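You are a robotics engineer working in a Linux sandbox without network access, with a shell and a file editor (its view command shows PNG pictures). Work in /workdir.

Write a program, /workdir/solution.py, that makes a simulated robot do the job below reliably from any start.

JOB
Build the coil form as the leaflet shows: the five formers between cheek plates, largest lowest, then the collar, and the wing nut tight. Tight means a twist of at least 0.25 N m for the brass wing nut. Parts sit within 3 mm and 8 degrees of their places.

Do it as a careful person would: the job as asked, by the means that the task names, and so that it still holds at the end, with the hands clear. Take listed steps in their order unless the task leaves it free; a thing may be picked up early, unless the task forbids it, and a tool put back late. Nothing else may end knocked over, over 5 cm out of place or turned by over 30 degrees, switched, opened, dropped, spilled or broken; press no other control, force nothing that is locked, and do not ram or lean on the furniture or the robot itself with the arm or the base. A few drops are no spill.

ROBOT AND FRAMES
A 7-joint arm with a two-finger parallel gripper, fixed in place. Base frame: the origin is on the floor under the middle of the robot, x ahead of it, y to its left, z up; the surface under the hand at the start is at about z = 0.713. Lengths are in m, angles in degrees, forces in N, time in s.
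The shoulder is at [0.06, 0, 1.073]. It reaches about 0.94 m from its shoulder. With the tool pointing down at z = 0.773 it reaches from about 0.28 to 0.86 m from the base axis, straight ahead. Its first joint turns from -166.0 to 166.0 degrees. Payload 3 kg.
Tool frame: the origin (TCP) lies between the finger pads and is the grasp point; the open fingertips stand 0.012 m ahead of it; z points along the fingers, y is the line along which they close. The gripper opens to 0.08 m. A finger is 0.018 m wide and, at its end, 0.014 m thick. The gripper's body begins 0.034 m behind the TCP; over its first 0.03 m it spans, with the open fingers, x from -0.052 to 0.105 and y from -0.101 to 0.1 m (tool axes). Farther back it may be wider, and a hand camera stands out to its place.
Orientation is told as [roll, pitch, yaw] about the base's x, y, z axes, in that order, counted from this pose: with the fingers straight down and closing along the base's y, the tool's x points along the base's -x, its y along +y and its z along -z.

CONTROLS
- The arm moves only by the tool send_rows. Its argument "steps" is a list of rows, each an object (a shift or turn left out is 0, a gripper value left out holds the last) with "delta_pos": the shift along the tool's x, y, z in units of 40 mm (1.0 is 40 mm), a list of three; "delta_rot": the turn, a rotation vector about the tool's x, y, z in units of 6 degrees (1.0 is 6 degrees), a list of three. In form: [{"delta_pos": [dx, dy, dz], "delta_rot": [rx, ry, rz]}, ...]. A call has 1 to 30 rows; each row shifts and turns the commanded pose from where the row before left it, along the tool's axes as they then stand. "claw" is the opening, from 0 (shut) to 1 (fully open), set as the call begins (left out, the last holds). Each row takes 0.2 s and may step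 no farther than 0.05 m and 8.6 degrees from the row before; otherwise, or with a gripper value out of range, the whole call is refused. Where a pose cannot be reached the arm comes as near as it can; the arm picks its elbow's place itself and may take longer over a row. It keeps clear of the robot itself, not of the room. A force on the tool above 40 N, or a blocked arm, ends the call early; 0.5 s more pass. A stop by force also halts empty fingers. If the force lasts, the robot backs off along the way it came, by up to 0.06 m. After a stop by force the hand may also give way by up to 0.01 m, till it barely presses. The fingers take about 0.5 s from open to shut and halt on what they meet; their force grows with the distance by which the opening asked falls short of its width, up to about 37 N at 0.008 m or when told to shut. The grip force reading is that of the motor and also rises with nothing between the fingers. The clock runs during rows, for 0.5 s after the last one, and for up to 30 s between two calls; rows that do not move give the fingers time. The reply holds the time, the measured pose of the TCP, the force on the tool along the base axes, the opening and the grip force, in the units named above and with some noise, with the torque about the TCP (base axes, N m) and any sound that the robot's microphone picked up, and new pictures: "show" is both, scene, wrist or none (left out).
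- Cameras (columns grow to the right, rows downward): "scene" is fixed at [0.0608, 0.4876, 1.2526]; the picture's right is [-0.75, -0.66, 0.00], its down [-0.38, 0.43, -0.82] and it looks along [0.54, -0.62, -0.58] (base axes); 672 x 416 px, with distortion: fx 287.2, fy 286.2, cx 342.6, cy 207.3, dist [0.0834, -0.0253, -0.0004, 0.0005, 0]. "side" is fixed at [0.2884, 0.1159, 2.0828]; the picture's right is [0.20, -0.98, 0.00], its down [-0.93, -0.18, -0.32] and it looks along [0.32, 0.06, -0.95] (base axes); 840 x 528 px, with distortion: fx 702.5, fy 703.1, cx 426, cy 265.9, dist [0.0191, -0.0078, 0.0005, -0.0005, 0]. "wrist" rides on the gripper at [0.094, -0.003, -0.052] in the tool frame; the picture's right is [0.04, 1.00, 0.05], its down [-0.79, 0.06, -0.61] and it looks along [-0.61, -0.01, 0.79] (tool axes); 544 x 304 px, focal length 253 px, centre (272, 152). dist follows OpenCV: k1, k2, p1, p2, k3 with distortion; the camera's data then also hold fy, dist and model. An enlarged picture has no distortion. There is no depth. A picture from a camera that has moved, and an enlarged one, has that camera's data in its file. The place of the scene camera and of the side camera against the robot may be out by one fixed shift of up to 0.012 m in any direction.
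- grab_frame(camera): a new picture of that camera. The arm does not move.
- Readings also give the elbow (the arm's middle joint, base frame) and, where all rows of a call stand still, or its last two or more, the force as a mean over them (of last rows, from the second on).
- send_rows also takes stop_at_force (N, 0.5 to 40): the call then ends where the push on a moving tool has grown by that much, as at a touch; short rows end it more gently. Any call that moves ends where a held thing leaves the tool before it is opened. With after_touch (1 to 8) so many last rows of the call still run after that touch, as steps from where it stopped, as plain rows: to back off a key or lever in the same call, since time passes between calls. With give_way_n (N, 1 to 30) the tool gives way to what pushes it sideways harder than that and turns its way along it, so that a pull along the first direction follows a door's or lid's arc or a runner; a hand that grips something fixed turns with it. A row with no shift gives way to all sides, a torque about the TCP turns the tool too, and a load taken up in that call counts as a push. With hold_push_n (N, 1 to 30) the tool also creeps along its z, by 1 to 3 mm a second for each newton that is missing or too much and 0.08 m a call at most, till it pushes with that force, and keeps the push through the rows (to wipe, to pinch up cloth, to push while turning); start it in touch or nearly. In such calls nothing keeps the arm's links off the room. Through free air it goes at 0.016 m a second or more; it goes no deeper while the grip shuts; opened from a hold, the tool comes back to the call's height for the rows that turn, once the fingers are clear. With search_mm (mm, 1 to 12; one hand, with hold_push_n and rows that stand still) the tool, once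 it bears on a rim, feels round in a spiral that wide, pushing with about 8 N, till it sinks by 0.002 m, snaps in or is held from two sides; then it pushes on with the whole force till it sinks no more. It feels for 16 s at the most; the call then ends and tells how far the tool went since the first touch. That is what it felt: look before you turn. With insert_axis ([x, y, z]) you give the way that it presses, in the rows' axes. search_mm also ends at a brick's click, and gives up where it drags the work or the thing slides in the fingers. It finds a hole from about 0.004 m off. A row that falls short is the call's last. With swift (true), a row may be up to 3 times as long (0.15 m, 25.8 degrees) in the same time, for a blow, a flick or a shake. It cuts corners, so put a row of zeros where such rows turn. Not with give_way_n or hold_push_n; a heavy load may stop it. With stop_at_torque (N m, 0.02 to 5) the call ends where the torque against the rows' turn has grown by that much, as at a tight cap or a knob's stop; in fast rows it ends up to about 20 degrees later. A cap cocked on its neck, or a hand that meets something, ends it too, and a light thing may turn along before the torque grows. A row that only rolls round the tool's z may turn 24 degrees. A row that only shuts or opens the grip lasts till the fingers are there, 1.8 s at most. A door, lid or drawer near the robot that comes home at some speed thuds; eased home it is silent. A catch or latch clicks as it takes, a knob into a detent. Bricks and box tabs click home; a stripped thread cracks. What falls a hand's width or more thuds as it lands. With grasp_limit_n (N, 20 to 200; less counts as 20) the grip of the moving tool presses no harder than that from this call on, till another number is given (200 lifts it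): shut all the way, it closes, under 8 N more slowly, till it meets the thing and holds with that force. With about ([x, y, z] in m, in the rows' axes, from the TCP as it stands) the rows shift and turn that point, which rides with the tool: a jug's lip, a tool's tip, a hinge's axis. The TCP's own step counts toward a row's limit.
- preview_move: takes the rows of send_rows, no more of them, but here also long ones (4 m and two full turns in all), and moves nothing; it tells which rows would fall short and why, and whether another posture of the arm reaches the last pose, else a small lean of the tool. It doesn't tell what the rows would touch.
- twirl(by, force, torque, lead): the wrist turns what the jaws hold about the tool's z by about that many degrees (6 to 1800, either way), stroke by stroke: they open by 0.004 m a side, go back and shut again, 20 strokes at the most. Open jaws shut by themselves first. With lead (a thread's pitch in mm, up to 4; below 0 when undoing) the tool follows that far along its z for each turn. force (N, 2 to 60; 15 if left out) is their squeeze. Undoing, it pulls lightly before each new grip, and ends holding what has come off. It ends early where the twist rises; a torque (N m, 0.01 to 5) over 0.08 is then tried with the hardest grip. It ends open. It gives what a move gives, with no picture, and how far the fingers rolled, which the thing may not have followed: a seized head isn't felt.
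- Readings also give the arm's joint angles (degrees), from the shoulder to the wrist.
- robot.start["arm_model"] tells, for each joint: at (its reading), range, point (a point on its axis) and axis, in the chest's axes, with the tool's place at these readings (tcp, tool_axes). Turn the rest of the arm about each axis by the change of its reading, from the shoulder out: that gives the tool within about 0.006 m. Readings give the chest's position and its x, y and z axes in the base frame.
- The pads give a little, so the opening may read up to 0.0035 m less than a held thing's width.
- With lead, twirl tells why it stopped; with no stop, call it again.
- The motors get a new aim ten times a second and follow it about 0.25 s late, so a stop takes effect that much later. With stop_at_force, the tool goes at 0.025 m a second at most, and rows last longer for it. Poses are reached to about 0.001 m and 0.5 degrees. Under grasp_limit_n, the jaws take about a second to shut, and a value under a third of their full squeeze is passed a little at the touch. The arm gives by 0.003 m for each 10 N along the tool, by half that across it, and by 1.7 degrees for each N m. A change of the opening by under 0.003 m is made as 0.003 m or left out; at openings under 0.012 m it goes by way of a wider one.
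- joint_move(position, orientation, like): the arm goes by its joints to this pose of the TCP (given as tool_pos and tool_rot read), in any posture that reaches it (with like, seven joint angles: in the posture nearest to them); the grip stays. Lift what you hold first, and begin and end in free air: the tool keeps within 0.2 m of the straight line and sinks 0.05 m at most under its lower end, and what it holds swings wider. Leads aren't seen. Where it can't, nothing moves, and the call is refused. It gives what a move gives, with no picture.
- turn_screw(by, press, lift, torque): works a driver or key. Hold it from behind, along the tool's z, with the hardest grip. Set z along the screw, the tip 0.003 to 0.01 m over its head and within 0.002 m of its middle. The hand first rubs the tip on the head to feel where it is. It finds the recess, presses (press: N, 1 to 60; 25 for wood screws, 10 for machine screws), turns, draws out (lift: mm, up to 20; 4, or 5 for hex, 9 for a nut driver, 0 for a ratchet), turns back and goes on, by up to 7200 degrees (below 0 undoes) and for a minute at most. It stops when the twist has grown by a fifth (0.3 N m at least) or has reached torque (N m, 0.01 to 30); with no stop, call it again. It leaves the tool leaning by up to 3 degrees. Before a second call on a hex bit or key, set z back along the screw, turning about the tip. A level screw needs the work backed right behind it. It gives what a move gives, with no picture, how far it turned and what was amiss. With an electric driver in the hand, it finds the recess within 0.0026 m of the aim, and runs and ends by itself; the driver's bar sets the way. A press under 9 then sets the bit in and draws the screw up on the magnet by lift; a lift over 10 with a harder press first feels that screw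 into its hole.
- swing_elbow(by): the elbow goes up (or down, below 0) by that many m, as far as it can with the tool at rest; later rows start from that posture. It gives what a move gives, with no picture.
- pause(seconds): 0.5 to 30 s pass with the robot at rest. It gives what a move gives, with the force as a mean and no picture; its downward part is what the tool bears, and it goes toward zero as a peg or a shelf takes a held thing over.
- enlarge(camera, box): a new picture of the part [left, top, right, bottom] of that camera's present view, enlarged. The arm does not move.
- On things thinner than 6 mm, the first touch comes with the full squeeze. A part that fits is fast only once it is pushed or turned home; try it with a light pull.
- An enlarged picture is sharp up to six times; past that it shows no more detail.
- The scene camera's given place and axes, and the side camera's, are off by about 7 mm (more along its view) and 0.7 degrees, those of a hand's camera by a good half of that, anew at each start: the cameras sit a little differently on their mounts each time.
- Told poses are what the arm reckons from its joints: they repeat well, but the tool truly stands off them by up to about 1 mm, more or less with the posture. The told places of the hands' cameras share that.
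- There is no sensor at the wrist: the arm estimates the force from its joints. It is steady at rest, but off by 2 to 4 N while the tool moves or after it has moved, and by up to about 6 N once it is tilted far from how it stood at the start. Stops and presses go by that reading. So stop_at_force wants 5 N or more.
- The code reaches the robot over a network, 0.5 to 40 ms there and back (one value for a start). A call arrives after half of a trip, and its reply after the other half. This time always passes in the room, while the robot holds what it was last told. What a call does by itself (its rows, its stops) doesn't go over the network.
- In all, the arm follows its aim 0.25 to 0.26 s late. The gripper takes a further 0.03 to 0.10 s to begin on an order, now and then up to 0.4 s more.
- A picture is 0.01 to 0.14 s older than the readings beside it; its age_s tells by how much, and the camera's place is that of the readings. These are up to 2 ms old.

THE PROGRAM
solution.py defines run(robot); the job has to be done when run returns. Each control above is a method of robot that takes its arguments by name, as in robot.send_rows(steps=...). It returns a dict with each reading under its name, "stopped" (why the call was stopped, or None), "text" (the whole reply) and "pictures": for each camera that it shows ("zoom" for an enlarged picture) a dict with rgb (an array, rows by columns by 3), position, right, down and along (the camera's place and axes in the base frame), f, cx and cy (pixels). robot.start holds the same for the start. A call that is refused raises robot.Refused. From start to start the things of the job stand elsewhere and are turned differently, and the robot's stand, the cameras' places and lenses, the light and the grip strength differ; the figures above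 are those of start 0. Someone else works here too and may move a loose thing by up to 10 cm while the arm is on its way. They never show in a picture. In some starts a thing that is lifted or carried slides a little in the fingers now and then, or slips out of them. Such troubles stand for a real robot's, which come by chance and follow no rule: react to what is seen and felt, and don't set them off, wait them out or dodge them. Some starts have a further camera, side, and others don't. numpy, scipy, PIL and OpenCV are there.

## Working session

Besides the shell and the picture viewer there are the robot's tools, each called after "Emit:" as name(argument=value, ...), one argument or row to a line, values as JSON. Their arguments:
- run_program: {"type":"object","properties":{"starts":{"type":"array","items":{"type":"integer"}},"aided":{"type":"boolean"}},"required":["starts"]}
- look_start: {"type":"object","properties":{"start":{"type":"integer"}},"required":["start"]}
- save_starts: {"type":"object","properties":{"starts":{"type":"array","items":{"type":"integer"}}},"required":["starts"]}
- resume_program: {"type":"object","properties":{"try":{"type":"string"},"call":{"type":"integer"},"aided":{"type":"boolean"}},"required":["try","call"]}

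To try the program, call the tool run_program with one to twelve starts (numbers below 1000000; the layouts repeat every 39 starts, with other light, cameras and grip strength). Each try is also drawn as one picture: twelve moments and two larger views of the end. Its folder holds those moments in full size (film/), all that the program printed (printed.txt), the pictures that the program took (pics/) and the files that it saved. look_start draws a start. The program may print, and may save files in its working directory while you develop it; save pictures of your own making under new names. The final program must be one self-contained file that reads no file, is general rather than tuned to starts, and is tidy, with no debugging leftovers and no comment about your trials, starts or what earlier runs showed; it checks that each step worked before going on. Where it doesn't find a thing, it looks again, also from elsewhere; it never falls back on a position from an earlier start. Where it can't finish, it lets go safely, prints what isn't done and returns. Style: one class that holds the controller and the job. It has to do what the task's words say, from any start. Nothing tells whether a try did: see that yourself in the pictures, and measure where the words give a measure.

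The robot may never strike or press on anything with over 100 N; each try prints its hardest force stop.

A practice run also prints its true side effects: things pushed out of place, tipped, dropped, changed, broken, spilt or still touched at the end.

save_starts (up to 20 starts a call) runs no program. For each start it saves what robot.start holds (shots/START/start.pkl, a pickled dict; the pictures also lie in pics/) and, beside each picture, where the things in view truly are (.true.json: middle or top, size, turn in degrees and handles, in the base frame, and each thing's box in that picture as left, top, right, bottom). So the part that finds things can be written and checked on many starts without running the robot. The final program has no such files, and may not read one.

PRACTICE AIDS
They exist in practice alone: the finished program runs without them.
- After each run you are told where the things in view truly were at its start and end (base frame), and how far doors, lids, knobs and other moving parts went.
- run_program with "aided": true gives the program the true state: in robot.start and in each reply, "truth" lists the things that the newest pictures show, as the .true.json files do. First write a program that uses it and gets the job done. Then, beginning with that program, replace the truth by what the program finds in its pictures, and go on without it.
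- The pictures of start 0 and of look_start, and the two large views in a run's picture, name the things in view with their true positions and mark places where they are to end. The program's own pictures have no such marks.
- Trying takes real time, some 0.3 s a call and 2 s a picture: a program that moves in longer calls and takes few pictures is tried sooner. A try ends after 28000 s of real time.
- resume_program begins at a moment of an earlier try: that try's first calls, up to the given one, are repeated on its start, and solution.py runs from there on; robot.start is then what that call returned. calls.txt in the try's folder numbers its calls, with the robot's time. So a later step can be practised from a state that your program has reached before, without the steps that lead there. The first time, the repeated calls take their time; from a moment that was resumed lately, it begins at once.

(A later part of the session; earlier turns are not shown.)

```bash
cd /workdir && cat src/b_vision.py
```

```text
def edge_field(image, faintest):
    """The direction of the colour edge at each pixel, as a doubled angle; faint edges count less."""
    across = cv2.Sobel(image, cv2.CV_32F, 1, 0, scale=1 / 8)
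    down = cv2.Sobel(image, cv2.CV_32F, 0, 1, scale=1 / 8)
    xx, yy, xy = [cv2.GaussianBlur((a * b).sum(2), (0, 0), 1.0)
                  for a, b in [(across, across), (down, down), (across, down)]]
    grain = faintest * (1 + np.median(xx + yy))
    return np.dstack([yy - xx, -2 * xy]) / (xx + yy + grain)[..., None]


def doubled(pieces):
    """Pieces of edge as doubled angles, keeping their lengths."""
    x, y = pieces.T
    return np.column_stack([x * x - y * y, 2 * x * y]) / np.maximum(np.hypot(x, y), 1e-12)[:, None]


def agreement(shape, pose, views):
    """How well the edges in the pictures bear out a shape at this pose, from 0 to 1."""
    agreed, expected = 0.0, 1e-9
    for view in views:
        if "field" not in view:
            view["field"] = edge_field(view["image"], 0.05)
        points, pieces = seen_edges(shape, pose, view["camera"][:3, 3], view["covers"])
        pixels = project(view, carry(pose, points))
        inside = in_picture(view, pixels)
        along = doubled(project(view, carry(pose, points + pieces)) - pixels)[inside]
        columns, rows = np.rint(pixels[inside]).astype(int).T
        agreed += (view["field"][rows, columns] * along).sum()
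        expected += np.linalg.norm(along, axis=1).sum()
    return agreed / max(expected, 150)


def colour_cast(image):
    """A camera's tint, by channel. The room is mostly grey, but a little of the tint is its own."""
    pixels = image.reshape(-1, 3) + 1
    return np.median(pixels / pixels.mean(1, keepdims=True), 0) ** 0.75


def coloured(image, colour):
    """Where a picture has a colour, given as a range of hue and a range of saturation."""
    hue, saturation, _ = cv2.split(cv2.cvtColor(image / 255, cv2.COLOR_RGB2HSV))
    hue_from, hue_to, palest, richest = colour
    return ((hue - hue_from) % 360 <= hue_to - hue_from) & (saturation >= palest) & (saturation <= richest)


def inward(shape, points):
    """Points of a shape's edges, drawn in to where its own colour shows."""
    return points * [0.75, 0.75, 0.5] + UP * np.median(shape["corners"][:, 2]) / 2


def match(shape, pose, view, half, yaws, step, count=1):
    """Slides and spins a shape over a level square round a pose; gives the best (score, pose)."""
    overhead = pose[:3, 3] + 100 * UP
    top = seen_edges(shape, pose, overhead)[0]
    level = np.median(carry(pose, top)[:, 2])
    top = top[np.linalg.norm(top[:, :2], axis=1) > 0.17 * shape["width"]]
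    eye = view["camera"][:3, 3] if half < 0.05 else overhead
    rim, span = int((shape["width"] / 2 + 0.012) / step), int(half / step)
    ticks = np.arange(-rim - span, rim + span + 1) * step
    x, y = np.meshgrid(ticks + pose[0, 3], ticks + pose[1, 3])
    pixels = project(view, np.dstack([x, y, np.full_like(x, level)]))
    blur = 0.35 * step * view["f"] / np.linalg.norm(view["camera"][:3, 3] - pose[:3, 3])
    plan = sample({"image": cv2.GaussianBlur(view["image"], (0, 0), blur)}, pixels)
    field = np.dstack([edge_field(plan, 0.3 if step < MM else 2), coloured(plan, shape["colour"]) - 1.0])
    field = np.where(in_picture(view, pixels)[..., None], field, [0, 0, -0.5]).astype(np.float32)

    def flat(points):
        cast = eye + (points - eye) * ((level - eye[2]) / (points[:, 2:] - eye[2]))
        return (cast - pose[:3, 3])[:, :2] / step + rim

    scores = []
    for yaw in yaws:
        placed = spun(pose, yaw)
        points, pieces = seen_edges(shape, placed, eye)
        cells = flat(carry(placed, points))
        along = doubled(flat(carry(placed, points + pieces)) - cells)
        used = (abs(carry(placed, points)[:, 2] - level) < 0.017) & (abs(cells - rim) < rim).all(1)
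        cells, along = cells[used], along[used]
        face = flat(carry(placed, inward(shape, top))).clip(0, 2 * rim)
        template = np.zeros((2 * rim + 1, 2 * rim + 1, 3), np.float32)
        np.add.at(template[..., :2], tuple(np.rint(cells).astype(int).T[::-1]),
                  along / np.linalg.norm(along, axis=1).sum())
        np.add.at(template[..., 2], tuple(np.rint(face).astype(int).T[::-1]), 0.5 / len(face))
        scores.append(cv2.matchTemplate(field, template, cv2.TM_CCORR))
    best, which, places = np.max(scores, 0), np.argmax(scores, 0), []
    for _ in range(count):
        row, column = np.unravel_index(best.argmax(), best.shape)
        offset = shift((column - span) * step, (row - span) * step)
        places.append((best[row, column], offset @ spun(pose, yaws[which[row, column]])))
        cv2.circle(best, (int(column), int(row)), int(shape["width"] / 4 / step), -1, -1)
    return places


def nudged(pose, values):
    """The pose shifted (mm) and turned about its origin (degrees), in the base's axes."""
    return frame((turn(*values[3:6]) @ pose)[:3, :3], pose[:3, 3] + values[:3] * MM)


def fit(shape, pose, views, tilt=0.1, height=8.0, reaches=(3, 1.5, 0.8, 0.5)):
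    """Refines a pose whose tilt (degrees) and height (mm) are about that unsure."""
    unsure = np.array([20, 20, height, tilt, tilt, 20])
    values = adjust(lambda v: [(view, shape, nudged(pose, v)) for view in views],
                    np.zeros(6), reaches, lambda v: v / unsure)
    pose = nudged(pose, values)
    return agreement(shape, pose, views), pose


def colour_share(shape, pose, view):
    """How much of a part's face, between its outline and its hole, shows the part's colour."""
    points = seen_edges(shape, pose, view["camera"][:3, 3], view["covers"])[0]
    points = points[np.linalg.norm(points[:, :2], axis=1) > 0.19 * shape["width"]]
    pixels = project(view, carry(pose, inward(shape, points)))
    pixels = pixels[None, in_picture(view, pixels)]
    return coloured(sample(view, pixels), shape["colour"]).mean() if pixels.size else 0.0


def locate(shape, pose, views, half, yaws):
    """Finds a part near a pose, at that height and tilt unless others fit clearly better."""
    likeness, matched = match(shape, pose, views[0], half, yaws, 0.0007)[0]
    if likeness < 0.15:
        return 0.0, pose
    pose = max((fit(shape, start, views[:1], tilt=0.03, height=0.03) for start in (matched, pose)),
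               key=lambda found: found[0])[1]
    score = agreement(shape, pose, views)
    for tilt in (0.03, 15):
        freer = fit(shape, pose, views, tilt, reaches=(5, 3, 1.5, 0.8, 0.5))
        if freer[0] > score + 0.04 + 0.008 * max(0.0, min(20, tilt_of(freer[1])) - tilt_of(pose)):
            score, pose = freer
    if score > 0.5 and colour_share(shape, pose, views[0]) < 0.3:
        return 0.0, pose
    return score, pose


def locate_leaning(shape, pose, views):
    """Tries a part leaning all ways. Wrong things then fit fairly well too, so only a close fit counts."""
    starts = [nudged(pose, np.r_[0, 0, 0, carry(turn(z=way), [16, 0, 0])]) for way in range(0, 360, 45)]
    score, pose = max((fit(shape, start, views, 15, reaches=(9, 5, 3, 1.5, 0.8, 0.5)) for start in starts),
                      key=lambda found: found[0])
    return score if score > 0.8 and colour_share(shape, pose, views[0]) > 0.3 else 0.0, pose


# ---------------------------------------------------------------- the kit, in mm at its usual size

SLABS = {  # length, width, radius of the corners, thickness
    "cheek plate": (108, 56, 16.3, 5),
    "red former": (92, 44, 19.2, 14),
    "yellow former": (82, 40, 17.3, 14),
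    "green former": (72, 36, 15.2, 14),
    "blue former": (62, 32, 13.2, 14),
    "white former": (52, 28, 11.2, 14),
}
PLATE, *FORMERS = SLABS
COLLAR, NUT, ARBOR = "collar", "wing nut", "arbor"
ORDER = [kind for former in FORMERS for kind in (PLATE, former)] + [PLATE, COLLAR, NUT]
COLOURS = {  # hue from, hue to, least and most saturation
    PLATE: (-25, 36, 0.09, 1), "red former": (-18, 20, 0.35, 1), "yellow former": (30, 72, 0.25, 1),
    "green former": (95, 170, 0.18, 1), "blue former": (190, 245, 0.3, 1),
    "white former": (0, 360, 0, 0.55), COLLAR: (0, 360, 0, 0.55), NUT: (12, 70, 0.25, 1),
    ARBOR: (100, 205, 0.07, 0.75),
}
FLANGE_TOP, SHOULDER, STUD_TOP = 30, 126.4, 148.8  # heights on the arbor; its post ends at the shoulder
BOARD_TOP, BATTEN_TOP = 9, 19  # heights over the bench at which the parts are laid out
RESTS = [(0, 0), (13, 0), (0, 90)]  # how a former or the collar can lie: height over its board and tilt
NUT_RESTS = [  # how the nut can lie, on a level or across a board's rim: tilt and roll
    (0, 0), (60, 0), (90, 14), (90, -14), (124, 0), (150, 0), (180, 0)]
WING = [(7, 1.7), (12.5, 3), (19.6, 9.6), (22.5, 13.8), (21.4, 19.4), (19, 22), (13.4, 21), (7, 11.3)]


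@functools.cache
def kit_shapes(scale):
    """The shape of each thing: x runs along it and the origin is the middle of its underside."""
    shapes = {}
    for kind, (length, width, radius, height) in SLABS.items():
        body = [outline(length, width, radius, z) for z in (0, height)]
        hole = [(outline(16.6, 10.6, 0, height), 1), (outline(16.6, 10.6, 0, 0), -1)]
        shapes[kind] = build_shape([body], hole, scale, 2)
    shapes[COLLAR] = build_shape([[circle(32, 0.4), circle(32, 10.2), circle(30.4, 11)]],
                                 [(circle(10.3, 11), 1), (circle(10.3, 0.4), -1)], scale, 1.6)
    wings = [[(side * x, y, z) for x, z in WING for y in (-1.8, 1.8)] for side in (1, -1)]
    shapes[NUT] = build_shape([[circle(17.8, 0.2), circle(17.8, 12)]] + wings,
                              [(circle(8.9, 12), 1), (circle(8.9, 0.2), -1)], scale, 1.2)
    shapes[ARBOR] = build_shape([
        [outline(143.7 + 6 * np.cos(a), 103.7 + 6 * np.cos(a), 0, 12.6 + side * (6 + 3 * np.sin(a)))
         for a in np.radians([0, 30, 60, 90]) for side in (1, -1)],
        [circle(43.8, 21.6), circle(43.8, FLANGE_TOP - 0.7), circle(42.3, FLANGE_TOP)],
        [outline(16, 10, 0, FLANGE_TOP), outline(16, 10, 0, SHOULDER), outline(10.6, 5.4, 0, 129.4)],
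        [circle(8, SHOULDER), circle(8, STUD_TOP - 1.3), circle(6.1, STUD_TOP)]], [], scale, 2)
    return {kind: dict(shape, colour=COLOURS[kind]) for kind, shape in shapes.items()}


# ---------------------------------------------------------------- the hand, in mm in the tool's frame

DOWN = frame(np.diag([1.0, -1.0, -1.0]))  # fingers down, the camera towards x


@functools.cache
def hand_shape(opening):
    """Fingers at an opening in whole mm, then body, cable box, camera, its bracket and wrist."""
    solids = []
    for side in (1, -1):
        def across(near, far):
            return side * (opening / 2 + near), side * (opening / 2 + far)
        solids += [[box((-9, 9), across(0, 14), (-6.5, 12))],
                   [box((-10.5, 10.5), across(7, 15), (-6.5,)),
                    box((-10.5, 10.5), across(10, 26.5), (-27, -36))]]
    solids += [[box((-21, 21), (-105, 105), (-33,)), box((-33, 33), (-108, 108), (-90, -104))],
               [box((-56, -20), (-40, 40), (-54, -104))],
               [box((72, 125), (-35, 35), (-33, -95))],
               [box((20, 110), (-20, 20), (-80, -104))],
               [circle(116, -100), circle(116, -290)]]
    return build_shape(solids, [], 1, 8)


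def hand_pose(heading, lean=0.0, roll=0.0):
    """The camera's side faces the heading; lean lifts the camera, roll lifts a finger."""
    return turn(z=heading) @ turn(x=roll) @ turn(y=-lean) @ DOWN


def tip_depth(lean):
    """How far the fingers' lowest corner lies under the tool's origin."""
    return 0.012 * np.cos(np.radians(lean)) + 0.009 * abs(np.sin(np.radians(lean)))


def gap(one, others):
    """The least distance from a (shape, pose) to other such pairs; below 0 where they overlap."""
    least = 1.0
    for other in others:
        for (shape, pose), (solid, place) in [(one, other), (other, one)]:
            points = carry(inverse(place) @ pose, shape["edges"][:, 0])
            for faces in solid["solids"]:
                least = min(least, outside(faces, points).min())
    return least


def lowest(shape, pose):
    return carry(pose, shape["corners"])[:, 2].min()


Posture = collections.namedtuple("Posture", "stretch swivel bend twist forearm")


def posture(pose, shoulder):
    """With the elbow up: the arm's stretch, the wrist's three angles and points inside the forearm."""
    upper, lower, crank, offset, hand = 0.3266, 0.3928, np.radians(12.1), 0.088, 0.207
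    x, y, z = pose[:3, :3].T
    twist = np.radians(np.arange(-225, 135, 2.0))[:, None]
    outward, hinge = y * np.sin(twist) - x * np.cos(twist), x * np.sin(twist) + y * np.cos(twist)
    wrist = pose[:3, 3] - hand * z - offset * outward - shoulder
    stretch, ahead = np.linalg.norm(wrist, axis=1), unit(wrist * [1, 1, 0])
    fold = np.arccos(np.minimum(1, (stretch ** 2 + lower ** 2 - upper ** 2) / (2 * stretch * lower)))
    pitch = (np.arcsin(wrist[:, 2] / stretch) - fold - crank)[:, None]
    forearm = ahead * np.cos(pitch) + UP * np.sin(pitch)
    swivel = np.arccos((ahead[:, 0] * hinge[:, 1] - ahead[:, 1] * hinge[:, 0]).clip(-1, 1))
    best = (30 * abs((hinge * forearm).sum(1)) + swivel).argmin()
    bend = np.arctan2(forearm[best] @ outward[best], forearm[best] @ z)
    core = box((0, -0.08, -0.16), (-0.06, 0, 0.06), (0,)) @ [forearm[best], hinge[best], UP]
    angles = np.degrees([swivel[best], bend, twist[best, 0]])
    return Posture(stretch[best], *angles, shoulder + wrist[best] + core)
```

```bash
cd /workdir && sed -n 1,480p src/c_job.py
```

```text
STATIONS = [  # to view the arbor from: heading, lean, roll; place beyond, beside and over the stud
    (180, 5, 0, -0.04, 0, 0.15), (180, 0, 0, -0.03, 0.1, 0.11), (180, 0, 0, -0.03, -0.1, 0.11),
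    (180, 0, -25, -0.02, -0.07, 0.06), (180, 0, 25, -0.02, 0.07, 0.06), (180, 25, 0, 0, 0, 0.05),
    (180, -15, 0, -0.08, 0, 0.04), (270, 0, 0, 0, 0, 0.07), (180, 0, 0, 0, 0, 0.07),
    (90, 25, 0, 0, 0, 0.05), (90, 0, 0, 0, 0, 0.07), (10, 0, 0, 0, 0, 0.07)]
ATTEMPTS = 18  # at each step
TRIES_PER_GRIP = 3  # after these a part is set down and gripped afresh
START_TWIST = -115  # the wrist's twist at the start of a stroke on the nut
LEAD = 1.25 * MM  # how far the nut goes down in one turn
TIGHT = 0.45  # N m; well over what is asked, since the torque reads roughly


class CoilFormBuilder:
    """Moves the arm, finds the kit with the hand's camera and stacks it on the arbor.

    A step that does not work raises RuntimeError, and the part is then tried afresh.
    """

    def __init__(self, robot):
        self.robot = robot
        self.troubles = RuntimeError, robot.Refused
        self.reading = robot.start
        self.aim = self.tool()  # the commanded pose, from which the next rows go on
        self.shoulder = np.add(robot.start["chest position"], robot.start["arm_model"]["point"][1])
        self.lens = make_view(robot.start["pictures"]["wrist"])
        self.tint = colour_cast(self.lens["image"])
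        self.bracket = inverse(self.aim) @ self.lens["told"]  # the camera in the tool, as told
        self.mount = np.eye(4)  # by how much it truly sits off that
        self.closeup = None  # the latest close picture of a part
        self.overview = None  # the edges in the latest picture of a part's surroundings
        self.bench = self.shoulder[2] - 0.36  # a first guess at its height
        self.scale = 1.0
        self.shapes = kit_shapes(self.scale)
        self.arbor = None
        self.loose = []  # the parts still lying about, each with its kind and pose
        self.last_seen = {}  # where to begin looking for a kind of part that has gone
        self.homes = {}  # where each kind of part was first picked up
        self.barred = []  # poses of the tool at which a grip has just gone wrong
        self.stack = []  # the kinds on the arbor, lowest first
        self.astray = False  # whether a part has left the hand and not been seen since
        self.nut_height = None  # of the nut's underside, once it is on the stud
        self.held = None  # the part in the hand; its "grip" is its pose in the tool's frame
        self.unseen = 0  # how many times running the part in the hand could not be made out

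    # ------------------------------------------------------------ moving

    def tool(self):
        axes = Rotation.from_euler("xyz", self.reading["tool_rot"], degrees=True).as_matrix()
        return frame(axes @ np.diag([-1, 1, -1]), self.reading["tool_pos"])

    def bearing(self, pose):
        x, y = pose[:2, 3] - self.shoulder[:2]
        return np.degrees(np.arctan2(y, x))

    def winding(self, pose):
        """The wrist's twist at a pose; where the wrist is nearly straight, the hand's heading tells it."""
        arm = posture(pose, self.shoulder)
        return arm.twist if arm.bend > 20 else (self.bearing(pose) - yaw_of(pose) + 225) % 360 - 225

    def strain(self, *poses):
        """0 for easy poses, rising towards the arm's limits; from 1 on they are out of reach."""
        strains = [0.0]
        for pose in poses:
            stretch, swivel, bend, twist, forearm = posture(pose, self.shoulder)
            twist = abs(twist + 45) + swivel * np.clip((20 - bend) / 20, 0, 1)
            strains += [(stretch - 0.685) / 0.03, (0.3 - stretch) / 0.07, (swivel - 70) / 35,
                        min(0.8, (24 - bend) / 20), (-10 - bend) / 15, (twist - 140) / 20]
            # The forearm has to keep off the stack and the bench.
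            x, y, z = (forearm - self.on_arbor(STUD_TOP)[:3, 3]).T
            room = min(np.hypot(np.maximum(np.hypot(x, y) - 0.055, 0), np.maximum(z, 0)).min(), z.min() + 0.1)
            strains.append((0.075 - room) / 0.03)
            # The leaflet stands behind the arbor, so the wrist had best not reach far beyond that.
            wrist = (pose @ shift(z=-0.2) - self.arbor)[:3, 3]
            strains.append(min(0.95, carry(turn(z=-self.bearing(self.arbor)), wrist)[0] / 0.1 - 0.8))
        return max(strains)

    def rows(self, start, goal, stride, swing):
        """Rows from pose to pose that keep within reach and turn the way the wrist can go."""
        able = self.bearing(goal) - self.bearing(start) - self.winding(goal) + self.winding(start)
        if apart(start, goal) < 0.1 and abs(yaw_of(goal @ inverse(start))) < 20:
            able = 0
        spin = able + (yaw_of(goal) - yaw_of(start) - able + 180) % 360 - 180
        rest = rotation_vector(inverse(spun(start, spin)) @ goal)
        ends = np.array([start[:3, 3], goal[:3, 3]]) - self.shoulder
        nearest = min(0.38, *np.hypot(ends[:, 0], ends[:, 1]))
        longest = max(0.707, posture(start, self.shoulder).stretch, posture(goal, self.shoulder).stretch)

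        def on_the_way(share):
            point = ends[0] + share * (ends[1] - ends[0])
            point[:2] *= max(1, nearest / np.hypot(*point[:2]))
            pose = frame((spun(start, spin * share) @ turn(*rest * share))[:3, :3], point + self.shoulder)
            return self.drawn_in(pose, longest + 0.001)

        least = max(np.linalg.norm(ends[1] - ends[0]) / stride, (abs(spin) + np.linalg.norm(rest)) / swing)
        for count in itertools.count(int(least) + 1):
            poses = [on_the_way(share) for share in np.linspace(0, 1, count + 1)]
            steps = [inverse(before) @ after for before, after in zip(poses, poses[1:])]
            if max(np.linalg.norm(step[:3, 3]) for step in steps) < 0.045:
                return [{"delta_pos": (step[:3, 3] / 0.04).tolist(),
                         "delta_rot": (rotation_vector(step) / 6).tolist()} for step in steps]

    def advance(self, *goals, stride=0.035, swing=8.0, **options):
        """Goes through the poses in turn; False if a touch or a twist ended the move early."""
        rows = []
        for start, goal in zip((self.aim,) + goals, goals):
            rows += self.rows(start, goal, stride, swing) + [{}]
        for first in range(0, len(rows), 30):
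            self.reading = self.robot.send_rows(steps=rows[first:first + 30], **options)
            if self.reading["stopped"]:
                break
        miss = inverse(goals[-1]) @ self.tool()
        arrived = not self.reading["stopped"]
        # The commanded pose is never told, so the measured one keeps its reckoning from drifting.
        self.aim = between(goals[-1], self.tool(), 0.25) if arrived else self.tool()
        if self.held and self.slipped():
            raise RuntimeError(f"the {self.held['kind']} slipped")
        if arrived and (np.linalg.norm(miss[:3, 3]) > 0.008 or tilt_of(miss) > 3):
            self.aim = self.tool()
            raise RuntimeError("the arm fell short of its aim")
        return arrived

    def move(self, *goals, **options):
        if not self.advance(*goals, **options):
            raise RuntimeError(f"the arm was stopped: {self.reading['stopped']}")

    def settle(self, goal):
        """Goes to a nearby pose as exactly as the arm can."""
        for _ in range(5):
            self.move(goal)
            miss = inverse(goal) @ self.tool()
            if apart(goal, self.tool()) < 0.5 * MM and np.linalg.norm(rotation_vector(miss)) < 0.5:
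                return

    def touch(self, goal, force=7.0):
        """Goes slowly towards a pose, the slower the nearer it is; True if something was met."""
        stride = np.clip(np.linalg.norm((goal - self.aim)[:3, 3]) / 8, 0.0025, 0.005)
        return not self.advance(goal, stride=stride, stop_at_force=force)

    def raised(self, pose):
        """The pose, lifted so that the hand and what it holds pass over the arbor."""
        if self.arbor is None:
            return pose
        bottom = lowest(hand_shape(80), pose)
        if self.held:
            bottom = min(bottom, lowest(self.shapes[self.held["kind"]], pose @ self.held["grip"]))
        return shift(z=max(0, self.on_arbor(STUD_TOP)[2, 3] + 0.025 - bottom)) @ pose

    def beside(self, pose, ahead, left):
        """The pose shifted away from the robot and to the left, as the robot sees it."""
        return shift(*carry(turn(z=self.bearing(pose)), [ahead, left, 0])) @ pose

    def drawn_in(self, pose, stretch=0.707):
        """The pose, brought nearer as far as the arm's length asks."""
        while posture(pose, self.shoulder).stretch > stretch:
            pose = self.beside(pose, -0.002, 0)
        return pose

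    def travel(self, goal, **options):
        """Goes up and across to over a pose, and keeps the elbow high."""
        self.move(self.raised(self.aim), self.raised(goal), **options)
        if abs(self.reading["joint angles"][2]) > 25:
            self.reading = self.robot.swing_elbow(by=0.2)

    def jaws(self, opening):
        self.reading = self.robot.send_rows(steps=[{}] * 3, claw=float(np.clip(opening / 0.08, 0, 1)))

    # ------------------------------------------------------------ looking

    def look(self, points=None, margin=0.0):
        """A picture from the hand's camera, enlarged round some points if they are given."""
        if points is None:
            picture = self.robot.grab_frame(camera="wrist")["pictures"]["wrist"]
        else:
            size = np.array(self.lens["image"].shape[1::-1], float)
            spread = box((-margin, margin), (-margin, margin), (0,))
            pixels = project(dict(self.lens, camera=self.tool() @ self.bracket @ self.mount),
                             (points[:, None] + spread).reshape(-1, 3)).clip(0, size)
            half = size / 2 * np.clip((np.ptp(pixels, axis=0) / size).max(), 1 / 6, 1)
            middle = ((pixels.min(0) + pixels.max(0)) / 2).clip(half, size - half)
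            bounds = np.concatenate([middle - half, middle + half]).tolist()
            picture = self.robot.enlarge(camera="wrist", box=bounds)["pictures"]["zoom"]
        view = make_view(picture)
        view["camera"], view["image"] = view["told"] @ self.mount, view["image"] / self.tint
        fingers = hand_shape(round(self.reading["grip_width"] / MM))["solids"][:4]
        view["covers"] = [({"solids": fingers}, self.tool())]
        return view

    def look_at(self, kind, pose, margin):
        view = self.look(carry(pose, self.shapes[kind]["corners"]), margin)
        view["covers"] += [(self.shapes[ARBOR], self.arbor)] + self.stacked()
        return view

    def plumb(self, seen, expected):
        """A pose just seen, moved along the line of sight till it is over or under the one expected."""
        eye = self.tool() @ self.bracket @ self.mount
        return shift(*(seen - eye)[:3, 3] * (apart(eye, expected) / apart(eye, seen) - 1)) @ seen

    def overlook(self, spot):
        """Takes the camera to where it has a good view of a spot and its surroundings."""
        poses = []
        for lean, distance in itertools.product((15, 8, 0, -10), (0.33, 0.4)):
            pose = hand_pose(self.bearing(spot) + 180, lean)
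            pose[:3, 3] = spot[:3, 3] - carry(pose @ self.bracket, [0, 0, distance])
            poses.append(self.raised(pose))
        pose = self.drawn_in(min(poses, key=lambda pose: max(0.5, self.strain(pose))))
        self.travel(pose, **({} if self.held else {"claw": 1.0}))

    def on_arbor(self, height):
        """The pose on the arbor's axis at a height given in mm at the kit's usual size."""
        return self.arbor @ shift(z=height * MM * self.scale)

    def over_bench(self, height):
        """The level that lies so many mm over the bench."""
        return self.arbor[2, 3] + height * MM

    def seat(self, index):
        """Where the part with this number in the order belongs."""
        below = sum(self.shapes[kind]["height"] for kind in ORDER[:index])
        return self.on_arbor(FLANGE_TOP) @ shift(z=below)

    def stacked(self):
        """The shapes and poses of what lies on the arbor under the nut."""
        return [(self.shapes[kind], self.seat(index)) for index, kind in enumerate(self.stack) if kind != NUT]

    # ------------------------------------------------------------ the arbor

    def spot_arbor(self, guess, half, heights=(0,)):
        """Looks round a guess for the arbor's base, or for its top plate; gives its pose or None."""
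        kind, mark = ARBOR, np.eye(4)
        if self.stack:
            kind = PLATE
            mark = inverse(self.arbor) @ self.seat(min(10, (len(self.stack) - 1) // 2 * 2))
        wide, yaws, best = self.look(), range(-90, 90, 5), (0.56, None)
        places = [place for z in heights for place in
                  match(self.shapes[kind], shift(z=z) @ guess @ mark, wide, half, yaws, 0.0025, 3)]
        for score, pose in sorted(places, key=lambda place: -place[0])[:4]:
            if score > 0.22 and best[0] < 0.72:
                pose = pose @ inverse(mark)
                score, pose = fit(self.shapes[ARBOR], pose, [self.view_base(pose, 0.025)],
                                  height=50, reaches=(10, 6, 4, 2, 1))
                best = max(best, (score, upright(pose)), key=lambda found: found[0])
        return best[1]

    def view_base(self, arbor, margin):
        return self.view_arbor(arbor, outline(150, 110, 0, 20), margin)

    def view_stud(self, margin):
        return self.view_arbor(self.arbor, box((-8, 8), (-8, 8), (110, STUD_TOP)), margin)

    def view_arbor(self, arbor, corners, margin):
        """A close picture of a part of the arbor, knowing what hides it."""
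        view = self.look(carry(arbor, corners * MM * self.scale), margin)
        view["covers"] += [(shape, arbor @ inverse(self.arbor) @ seat) for shape, seat in self.stacked()]
        if self.held:
            view["covers"].append((self.shapes[self.held["kind"]], self.tool() @ self.held["grip"]))
        return view

    def find_arbor(self):
        """Looks along the bench from high up till the arbor is seen."""
        here = self.bearing(self.aim)
        bearings = sorted(range(-60, 121, 30), key=lambda bearing: abs(bearing - here) + abs(bearing - 30))
        for radius, bearing in itertools.product((0.47, 0.6), bearings):
            outward = shift(*self.shoulder[:2], self.bench) @ turn(z=bearing)
            self.travel(outward @ shift(radius, 0, 0.34) @ hand_pose(180, 5), claw=1.0)
            pose = self.spot_arbor(outward @ shift(radius + 0.12), 0.3, np.arange(-2, 3) * 0.022)
            if pose is not None:
                return pose
        raise RuntimeError("the arbor was not found")

    def calibrate(self):
        """Views the arbor from all round, to learn its place, the kit's size and how the camera sits."""
        self.mount, self.scale, self.shapes = np.eye(4), 1.0, kit_shapes(1.0)
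        first = self.find_arbor()
        whole, corners = self.shapes[ARBOR], outline(0.15, 0.11, 0, 0.02)
        # The unknowns: the camera's shift (mm) and turn, the arbor's shift (mm) and yaw, the size (%).
        unsure = np.array([4, 4, 6, 0.5, 0.5, 0.5, 200, 200, 10, 20, 6])
        expected = np.r_[np.zeros(8), (self.bench - first[2, 3]) / MM, 0, 0]
        sightings, views = [], []

        def prior(values):
            return (values - expected) / unsure

        def adopt(values):
            self.mount, self.scale = nudged(np.eye(4), values[:6]), 1 + values[10] / 100
            self.arbor = nudged(first, np.r_[values[6:9], 0, 0, values[9]])
            return self.arbor @ frame(np.eye(3) * self.scale)

        def discord(values):
            sized = adopt(values)
            return np.ravel([carry(inverse(told @ self.mount) @ sized, corners) - self.scale * seen
                             for told, seen in sightings])

        def reconcile(pose):
            told = self.tool() @ self.bracket
            seen = carry(inverse(told @ self.mount) @ pose, corners * self.scale)
            sightings.append((told, seen / self.scale))
            values = least_squares(lambda v: np.r_[discord(v) / 0.005, prior(v)], expected).x
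            if abs(discord(values)).max() > 0.014:
                raise RuntimeError("the arbor moved while it was being measured")
            self.shapes = kit_shapes(self.scale)
            return values

        def outlines(values, shape=whole):
            sized = adopt(values)
            return [(dict(view, camera=view["told"] @ self.mount), shape, sized) for view in views]

        values, misses = reconcile(first), 0
        for heading, lean, roll, *offset in STATIONS:
            top = shift(*self.on_arbor(STUD_TOP)[:3, 3]) @ turn(z=self.bearing(self.arbor))
            station = self.drawn_in(self.raised(top @ shift(*offset) @ hand_pose(heading, lean, roll)))
            if self.strain(station) < 1:
                self.travel(station)
                pose = self.spot_arbor(self.arbor, 0.045)
                misses = misses + 1 if pose is None else 0
                if misses > 1:
                    raise RuntimeError("the arbor was lost from view while it was being measured")
                if pose is not None:
                    values = reconcile(pose)
                    views += [self.view_base(self.arbor, 0.01), self.view_stud(0.012)]
        values = adjust(outlines, values, (5, 3, 1.5), prior)
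        # The light shifts the rounded edges of the base, so that in the end they count for less.
        crisp = dict(whole, edges=whole["edges"].copy())
        crisp["edges"][np.hypot(*whole["edges"][:, 0, :2].T) > 0.03, 1] /= 6
        values = adjust(lambda v: outlines(v, crisp), values, (3, 1.5, 0.8, 0.5), prior)
        scores = [agreement(shape, pose, [view]) for view, shape, pose in outlines(values)]
        self.shapes = kit_shapes(self.scale)
        if np.percentile(scores[::2], 25) < 0.55:
            raise RuntimeError("the arbor could not be measured")

    def refind_arbor(self):
        """Looks for an arbor that no longer stands where it stood."""
        for side in (0.16, -0.16, 0):
            self.overlook(self.beside(self.arbor, 0, side))
            pose = self.spot_arbor(self.arbor, 0.14)
            if pose is not None:
                self.arbor = upright(pose, self.arbor[2, 3])
                return
        raise RuntimeError("the arbor is not where it was")

    def check_arbor(self, stance):
        """Measures the arbor from both sides of a stance, a pose of the tool in the arbor's frame."""
        stations = [self.drawn_in(self.raised(self.arbor @ stance @ shift(y=y))) for y in (0.08, -0.08)]
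        views = []
        for station in sorted(stations, key=lambda pose: apart(pose, self.aim)):
            self.travel(station)
            views += [self.view_base(self.arbor, 0.008), self.view_stud(0.008)]
        score, pose = fit(self.shapes[ARBOR], self.arbor, views, tilt=0.003, height=0.03)
        if min(score, agreement(self.shapes[ARBOR], pose, views[2:]) + 0.15) < 0.47:
            self.refind_arbor()
            raise RuntimeError("the arbor was not seen where it stood")
        self.arbor = upright(pose)

    # ------------------------------------------------------------ the loose parts

    def inspect(self, kind, expected, half=0.012, spin=12, earlier=()):
        """Takes a close look at a part expected near a pose; gives its exact pose or None."""
        self.closeup = self.look_at(kind, expected, half)
        shape, views, enough = self.shapes[kind], [self.closeup, *earlier], 0.54 if kind == NUT else 0.64
        yaws = [0] if kind == COLLAR else range(-spin, spin + 1, 3)
        score, pose = locate(shape, expected, views, half, yaws)
        if 0.3 < score <= enough:
            score, pose = locate_leaning(shape, pose, views)
        if kind == COLLAR:  # it is round, so that any spin fits
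            pose = pose @ turn(z=-yaw_of(inverse(expected) @ pose))
        return pose if score > enough and lowest(shape, pose) > self.over_bench(-8) else None

    def candidates(self, kind, spot, view, height, tilt):
        """Likely poses of a kind of part round a spot, the likeliest first."""
        shape = self.shapes[kind]
        height += BATTEN_TOP if kind == PLATE else BOARD_TOP
        level = shift(*spot[:2, 3], self.over_bench(height))
        if kind == NUT:
            places = self.scan_for_nut(level)
        else:
            resting = level @ shift(z=-lowest(shape, turn(x=tilt))) @ turn(x=tilt) if tilt else level
            yaws = [0] if kind == COLLAR and not tilt else range(0, 180, 5)
            places = match(shape, resting, view, 0.24, yaws, 0.0015, 12)
        return [pose for score, pose in sorted(places, key=lambda place: -place[0]) if score > 0.3]

    def scan_for_nut(self, level):
        """Looks for the nut, however it lies, in enlarged pictures round a pose: (score, pose) pairs."""
        shape, places = self.shapes[NUT], []
        for x, y in itertools.product((-0.096, 0, 0.096), repeat=2):
            tile = shift(x, y) @ level
            close = self.look(tile[None, :3, 3], 0.07)
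            for tilt, roll in NUT_RESTS:
                resting = turn(x=tilt) @ turn(z=roll)
                resting = tile @ shift(z=-lowest(shape, resting)) @ resting
                yaws = range(0, 360 if tilt % 180 else 180, 10)
                places += [(*place, close) for place in match(shape, resting, close, 0.049, yaws, 0.001, 2)]
        places.sort(key=lambda place: -place[0])
        return [locate(shape, pose, [close], 0.008, range(-9, 10, 3)) for _, pose, close in places[:8]]

    def missing(self):
        """The kinds of the parts that are still needed but whose places are not known."""
        needed = collections.Counter(ORDER[len(self.stack):])
        return needed - collections.Counter(thing["kind"] for thing in self.loose)

    def vacant(self, kind, pose):
        """Whether a part could lie there without floating or cutting into a known thing."""
        return (lowest(self.shapes[kind], pose) < self.over_bench(35) and apart(pose, self.arbor) > 0.03
                and all(apart(pose, thing["pose"]) > 0.03 for thing in self.known(kind))
                and gap((self.shapes[kind], pose), self.obstacles(pose)) > -0.0035)

    def survey(self, spot, wanted):
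        """Checks the things known round a spot, and looks there for a kind of part and its company."""
        self.overlook(spot)
        view = self.look()
        view["covers"] += self.stacked()
        self.overview = dict(view, image=np.linalg.norm(edge_field(view["image"], 10), axis=2))

        def doubtful(kind, pose):
            return (apart(pose, spot) < 0.25 and in_picture(view, project(view, pose[:3, 3]), 40)
                    and agreement(self.shapes[kind], pose, [view]) < 0.3)

        if doubtful(ARBOR, self.arbor):
            pose = self.spot_arbor(self.arbor, 0.14)
            if pose is not None:
                self.arbor = upright(pose, self.arbor[2, 3])
        kinds = {PLATE} if wanted == PLATE else set(ORDER) - {PLATE}
        for thing in [thing for thing in self.loose if doubtful(thing["kind"], thing["pose"])]:
            if not self.confirm(thing):
                kinds.add(thing["kind"])
        for rest, kind in itertools.product(RESTS, [kind for kind in self.missing() if kind in kinds]):
            may_lie_oddly = kind not in (PLATE, NUT) and (kind == wanted or kind in self.last_seen)
            if self.missing()[kind] and (rest == RESTS[0] or may_lie_oddly):
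                self.sift(kind, self.candidates(kind, spot, view, *rest))

    def sift(self, kind, candidates):
        """Takes a close look at the best candidates for a kind of part, and notes the true ones."""
        misses = 0
        for rough in candidates:
            if self.missing()[kind] and misses < 4 and self.vacant(kind, rough):
                pose = self.inspect(kind, rough)
                if pose is not None and self.vacant(kind, pose):
                    self.loose.append({"kind": kind, "pose": pose})
                else:
                    misses += 1

    def confirm(self, thing, earlier=()):
        """Measures a known part anew, and forgets it if it is not there."""
        pose = self.inspect(thing["kind"], thing["pose"], earlier=earlier)
        if pose is None:
            self.forget(thing)
        else:
            thing["pose"] = pose
        return pose is not None

    def forget(self, thing):
        self.loose = [other for other in self.loose if other is not thing]
        self.last_seen[thing["kind"]] = thing["pose"]

    def search(self, kind, count):
        """Looks for parts of a kind, first where they are likeliest, till so many are known."""
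        side = 1 if kind == PLATE else -1
        likeliest = self.last_seen.get(kind, self.beside(self.arbor, -0.07, 0.255 * side))
        spots = [self.beside(self.arbor, ahead, aside * side)
                 for ahead in (-0.16, 0.08) for aside in (0.36, 0.12, -0.12, -0.36)]
        for spot in [likeliest] + sorted(spots, key=lambda spot: apart(spot, likeliest)):
            if len(self.known(kind)) < count:
                self.survey(upright(spot, self.arbor[2, 3]), kind)

    def known(self, kind):
        return [thing for thing in self.loose if thing["kind"] == kind]

    def obstacles(self, pose, but=None):
        """The things near a pose that the hand has to keep off."""
        things = [(self.shapes[thing["kind"]], thing["pose"]) for thing in self.loose if thing is not but]
        things += [(self.shapes[ARBOR], self.arbor)] + self.stacked()[::2]
        return [(shape, place) for shape, place in things if apart(place, pose) < 0.17 + shape["width"] / 2]

    # ------------------------------------------------------------ gripping

    def laid_out(self, kind, pose):
        """Whether a part lies level and as high as it does on its board or its battens."""
        usual = self.over_bench(BATTEN_TOP if kind == PLATE else BOARD_TOP)
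        return tilt_of(pose) < 3 and -0.0055 < pose[2, 3] - usual < 0.0035
```

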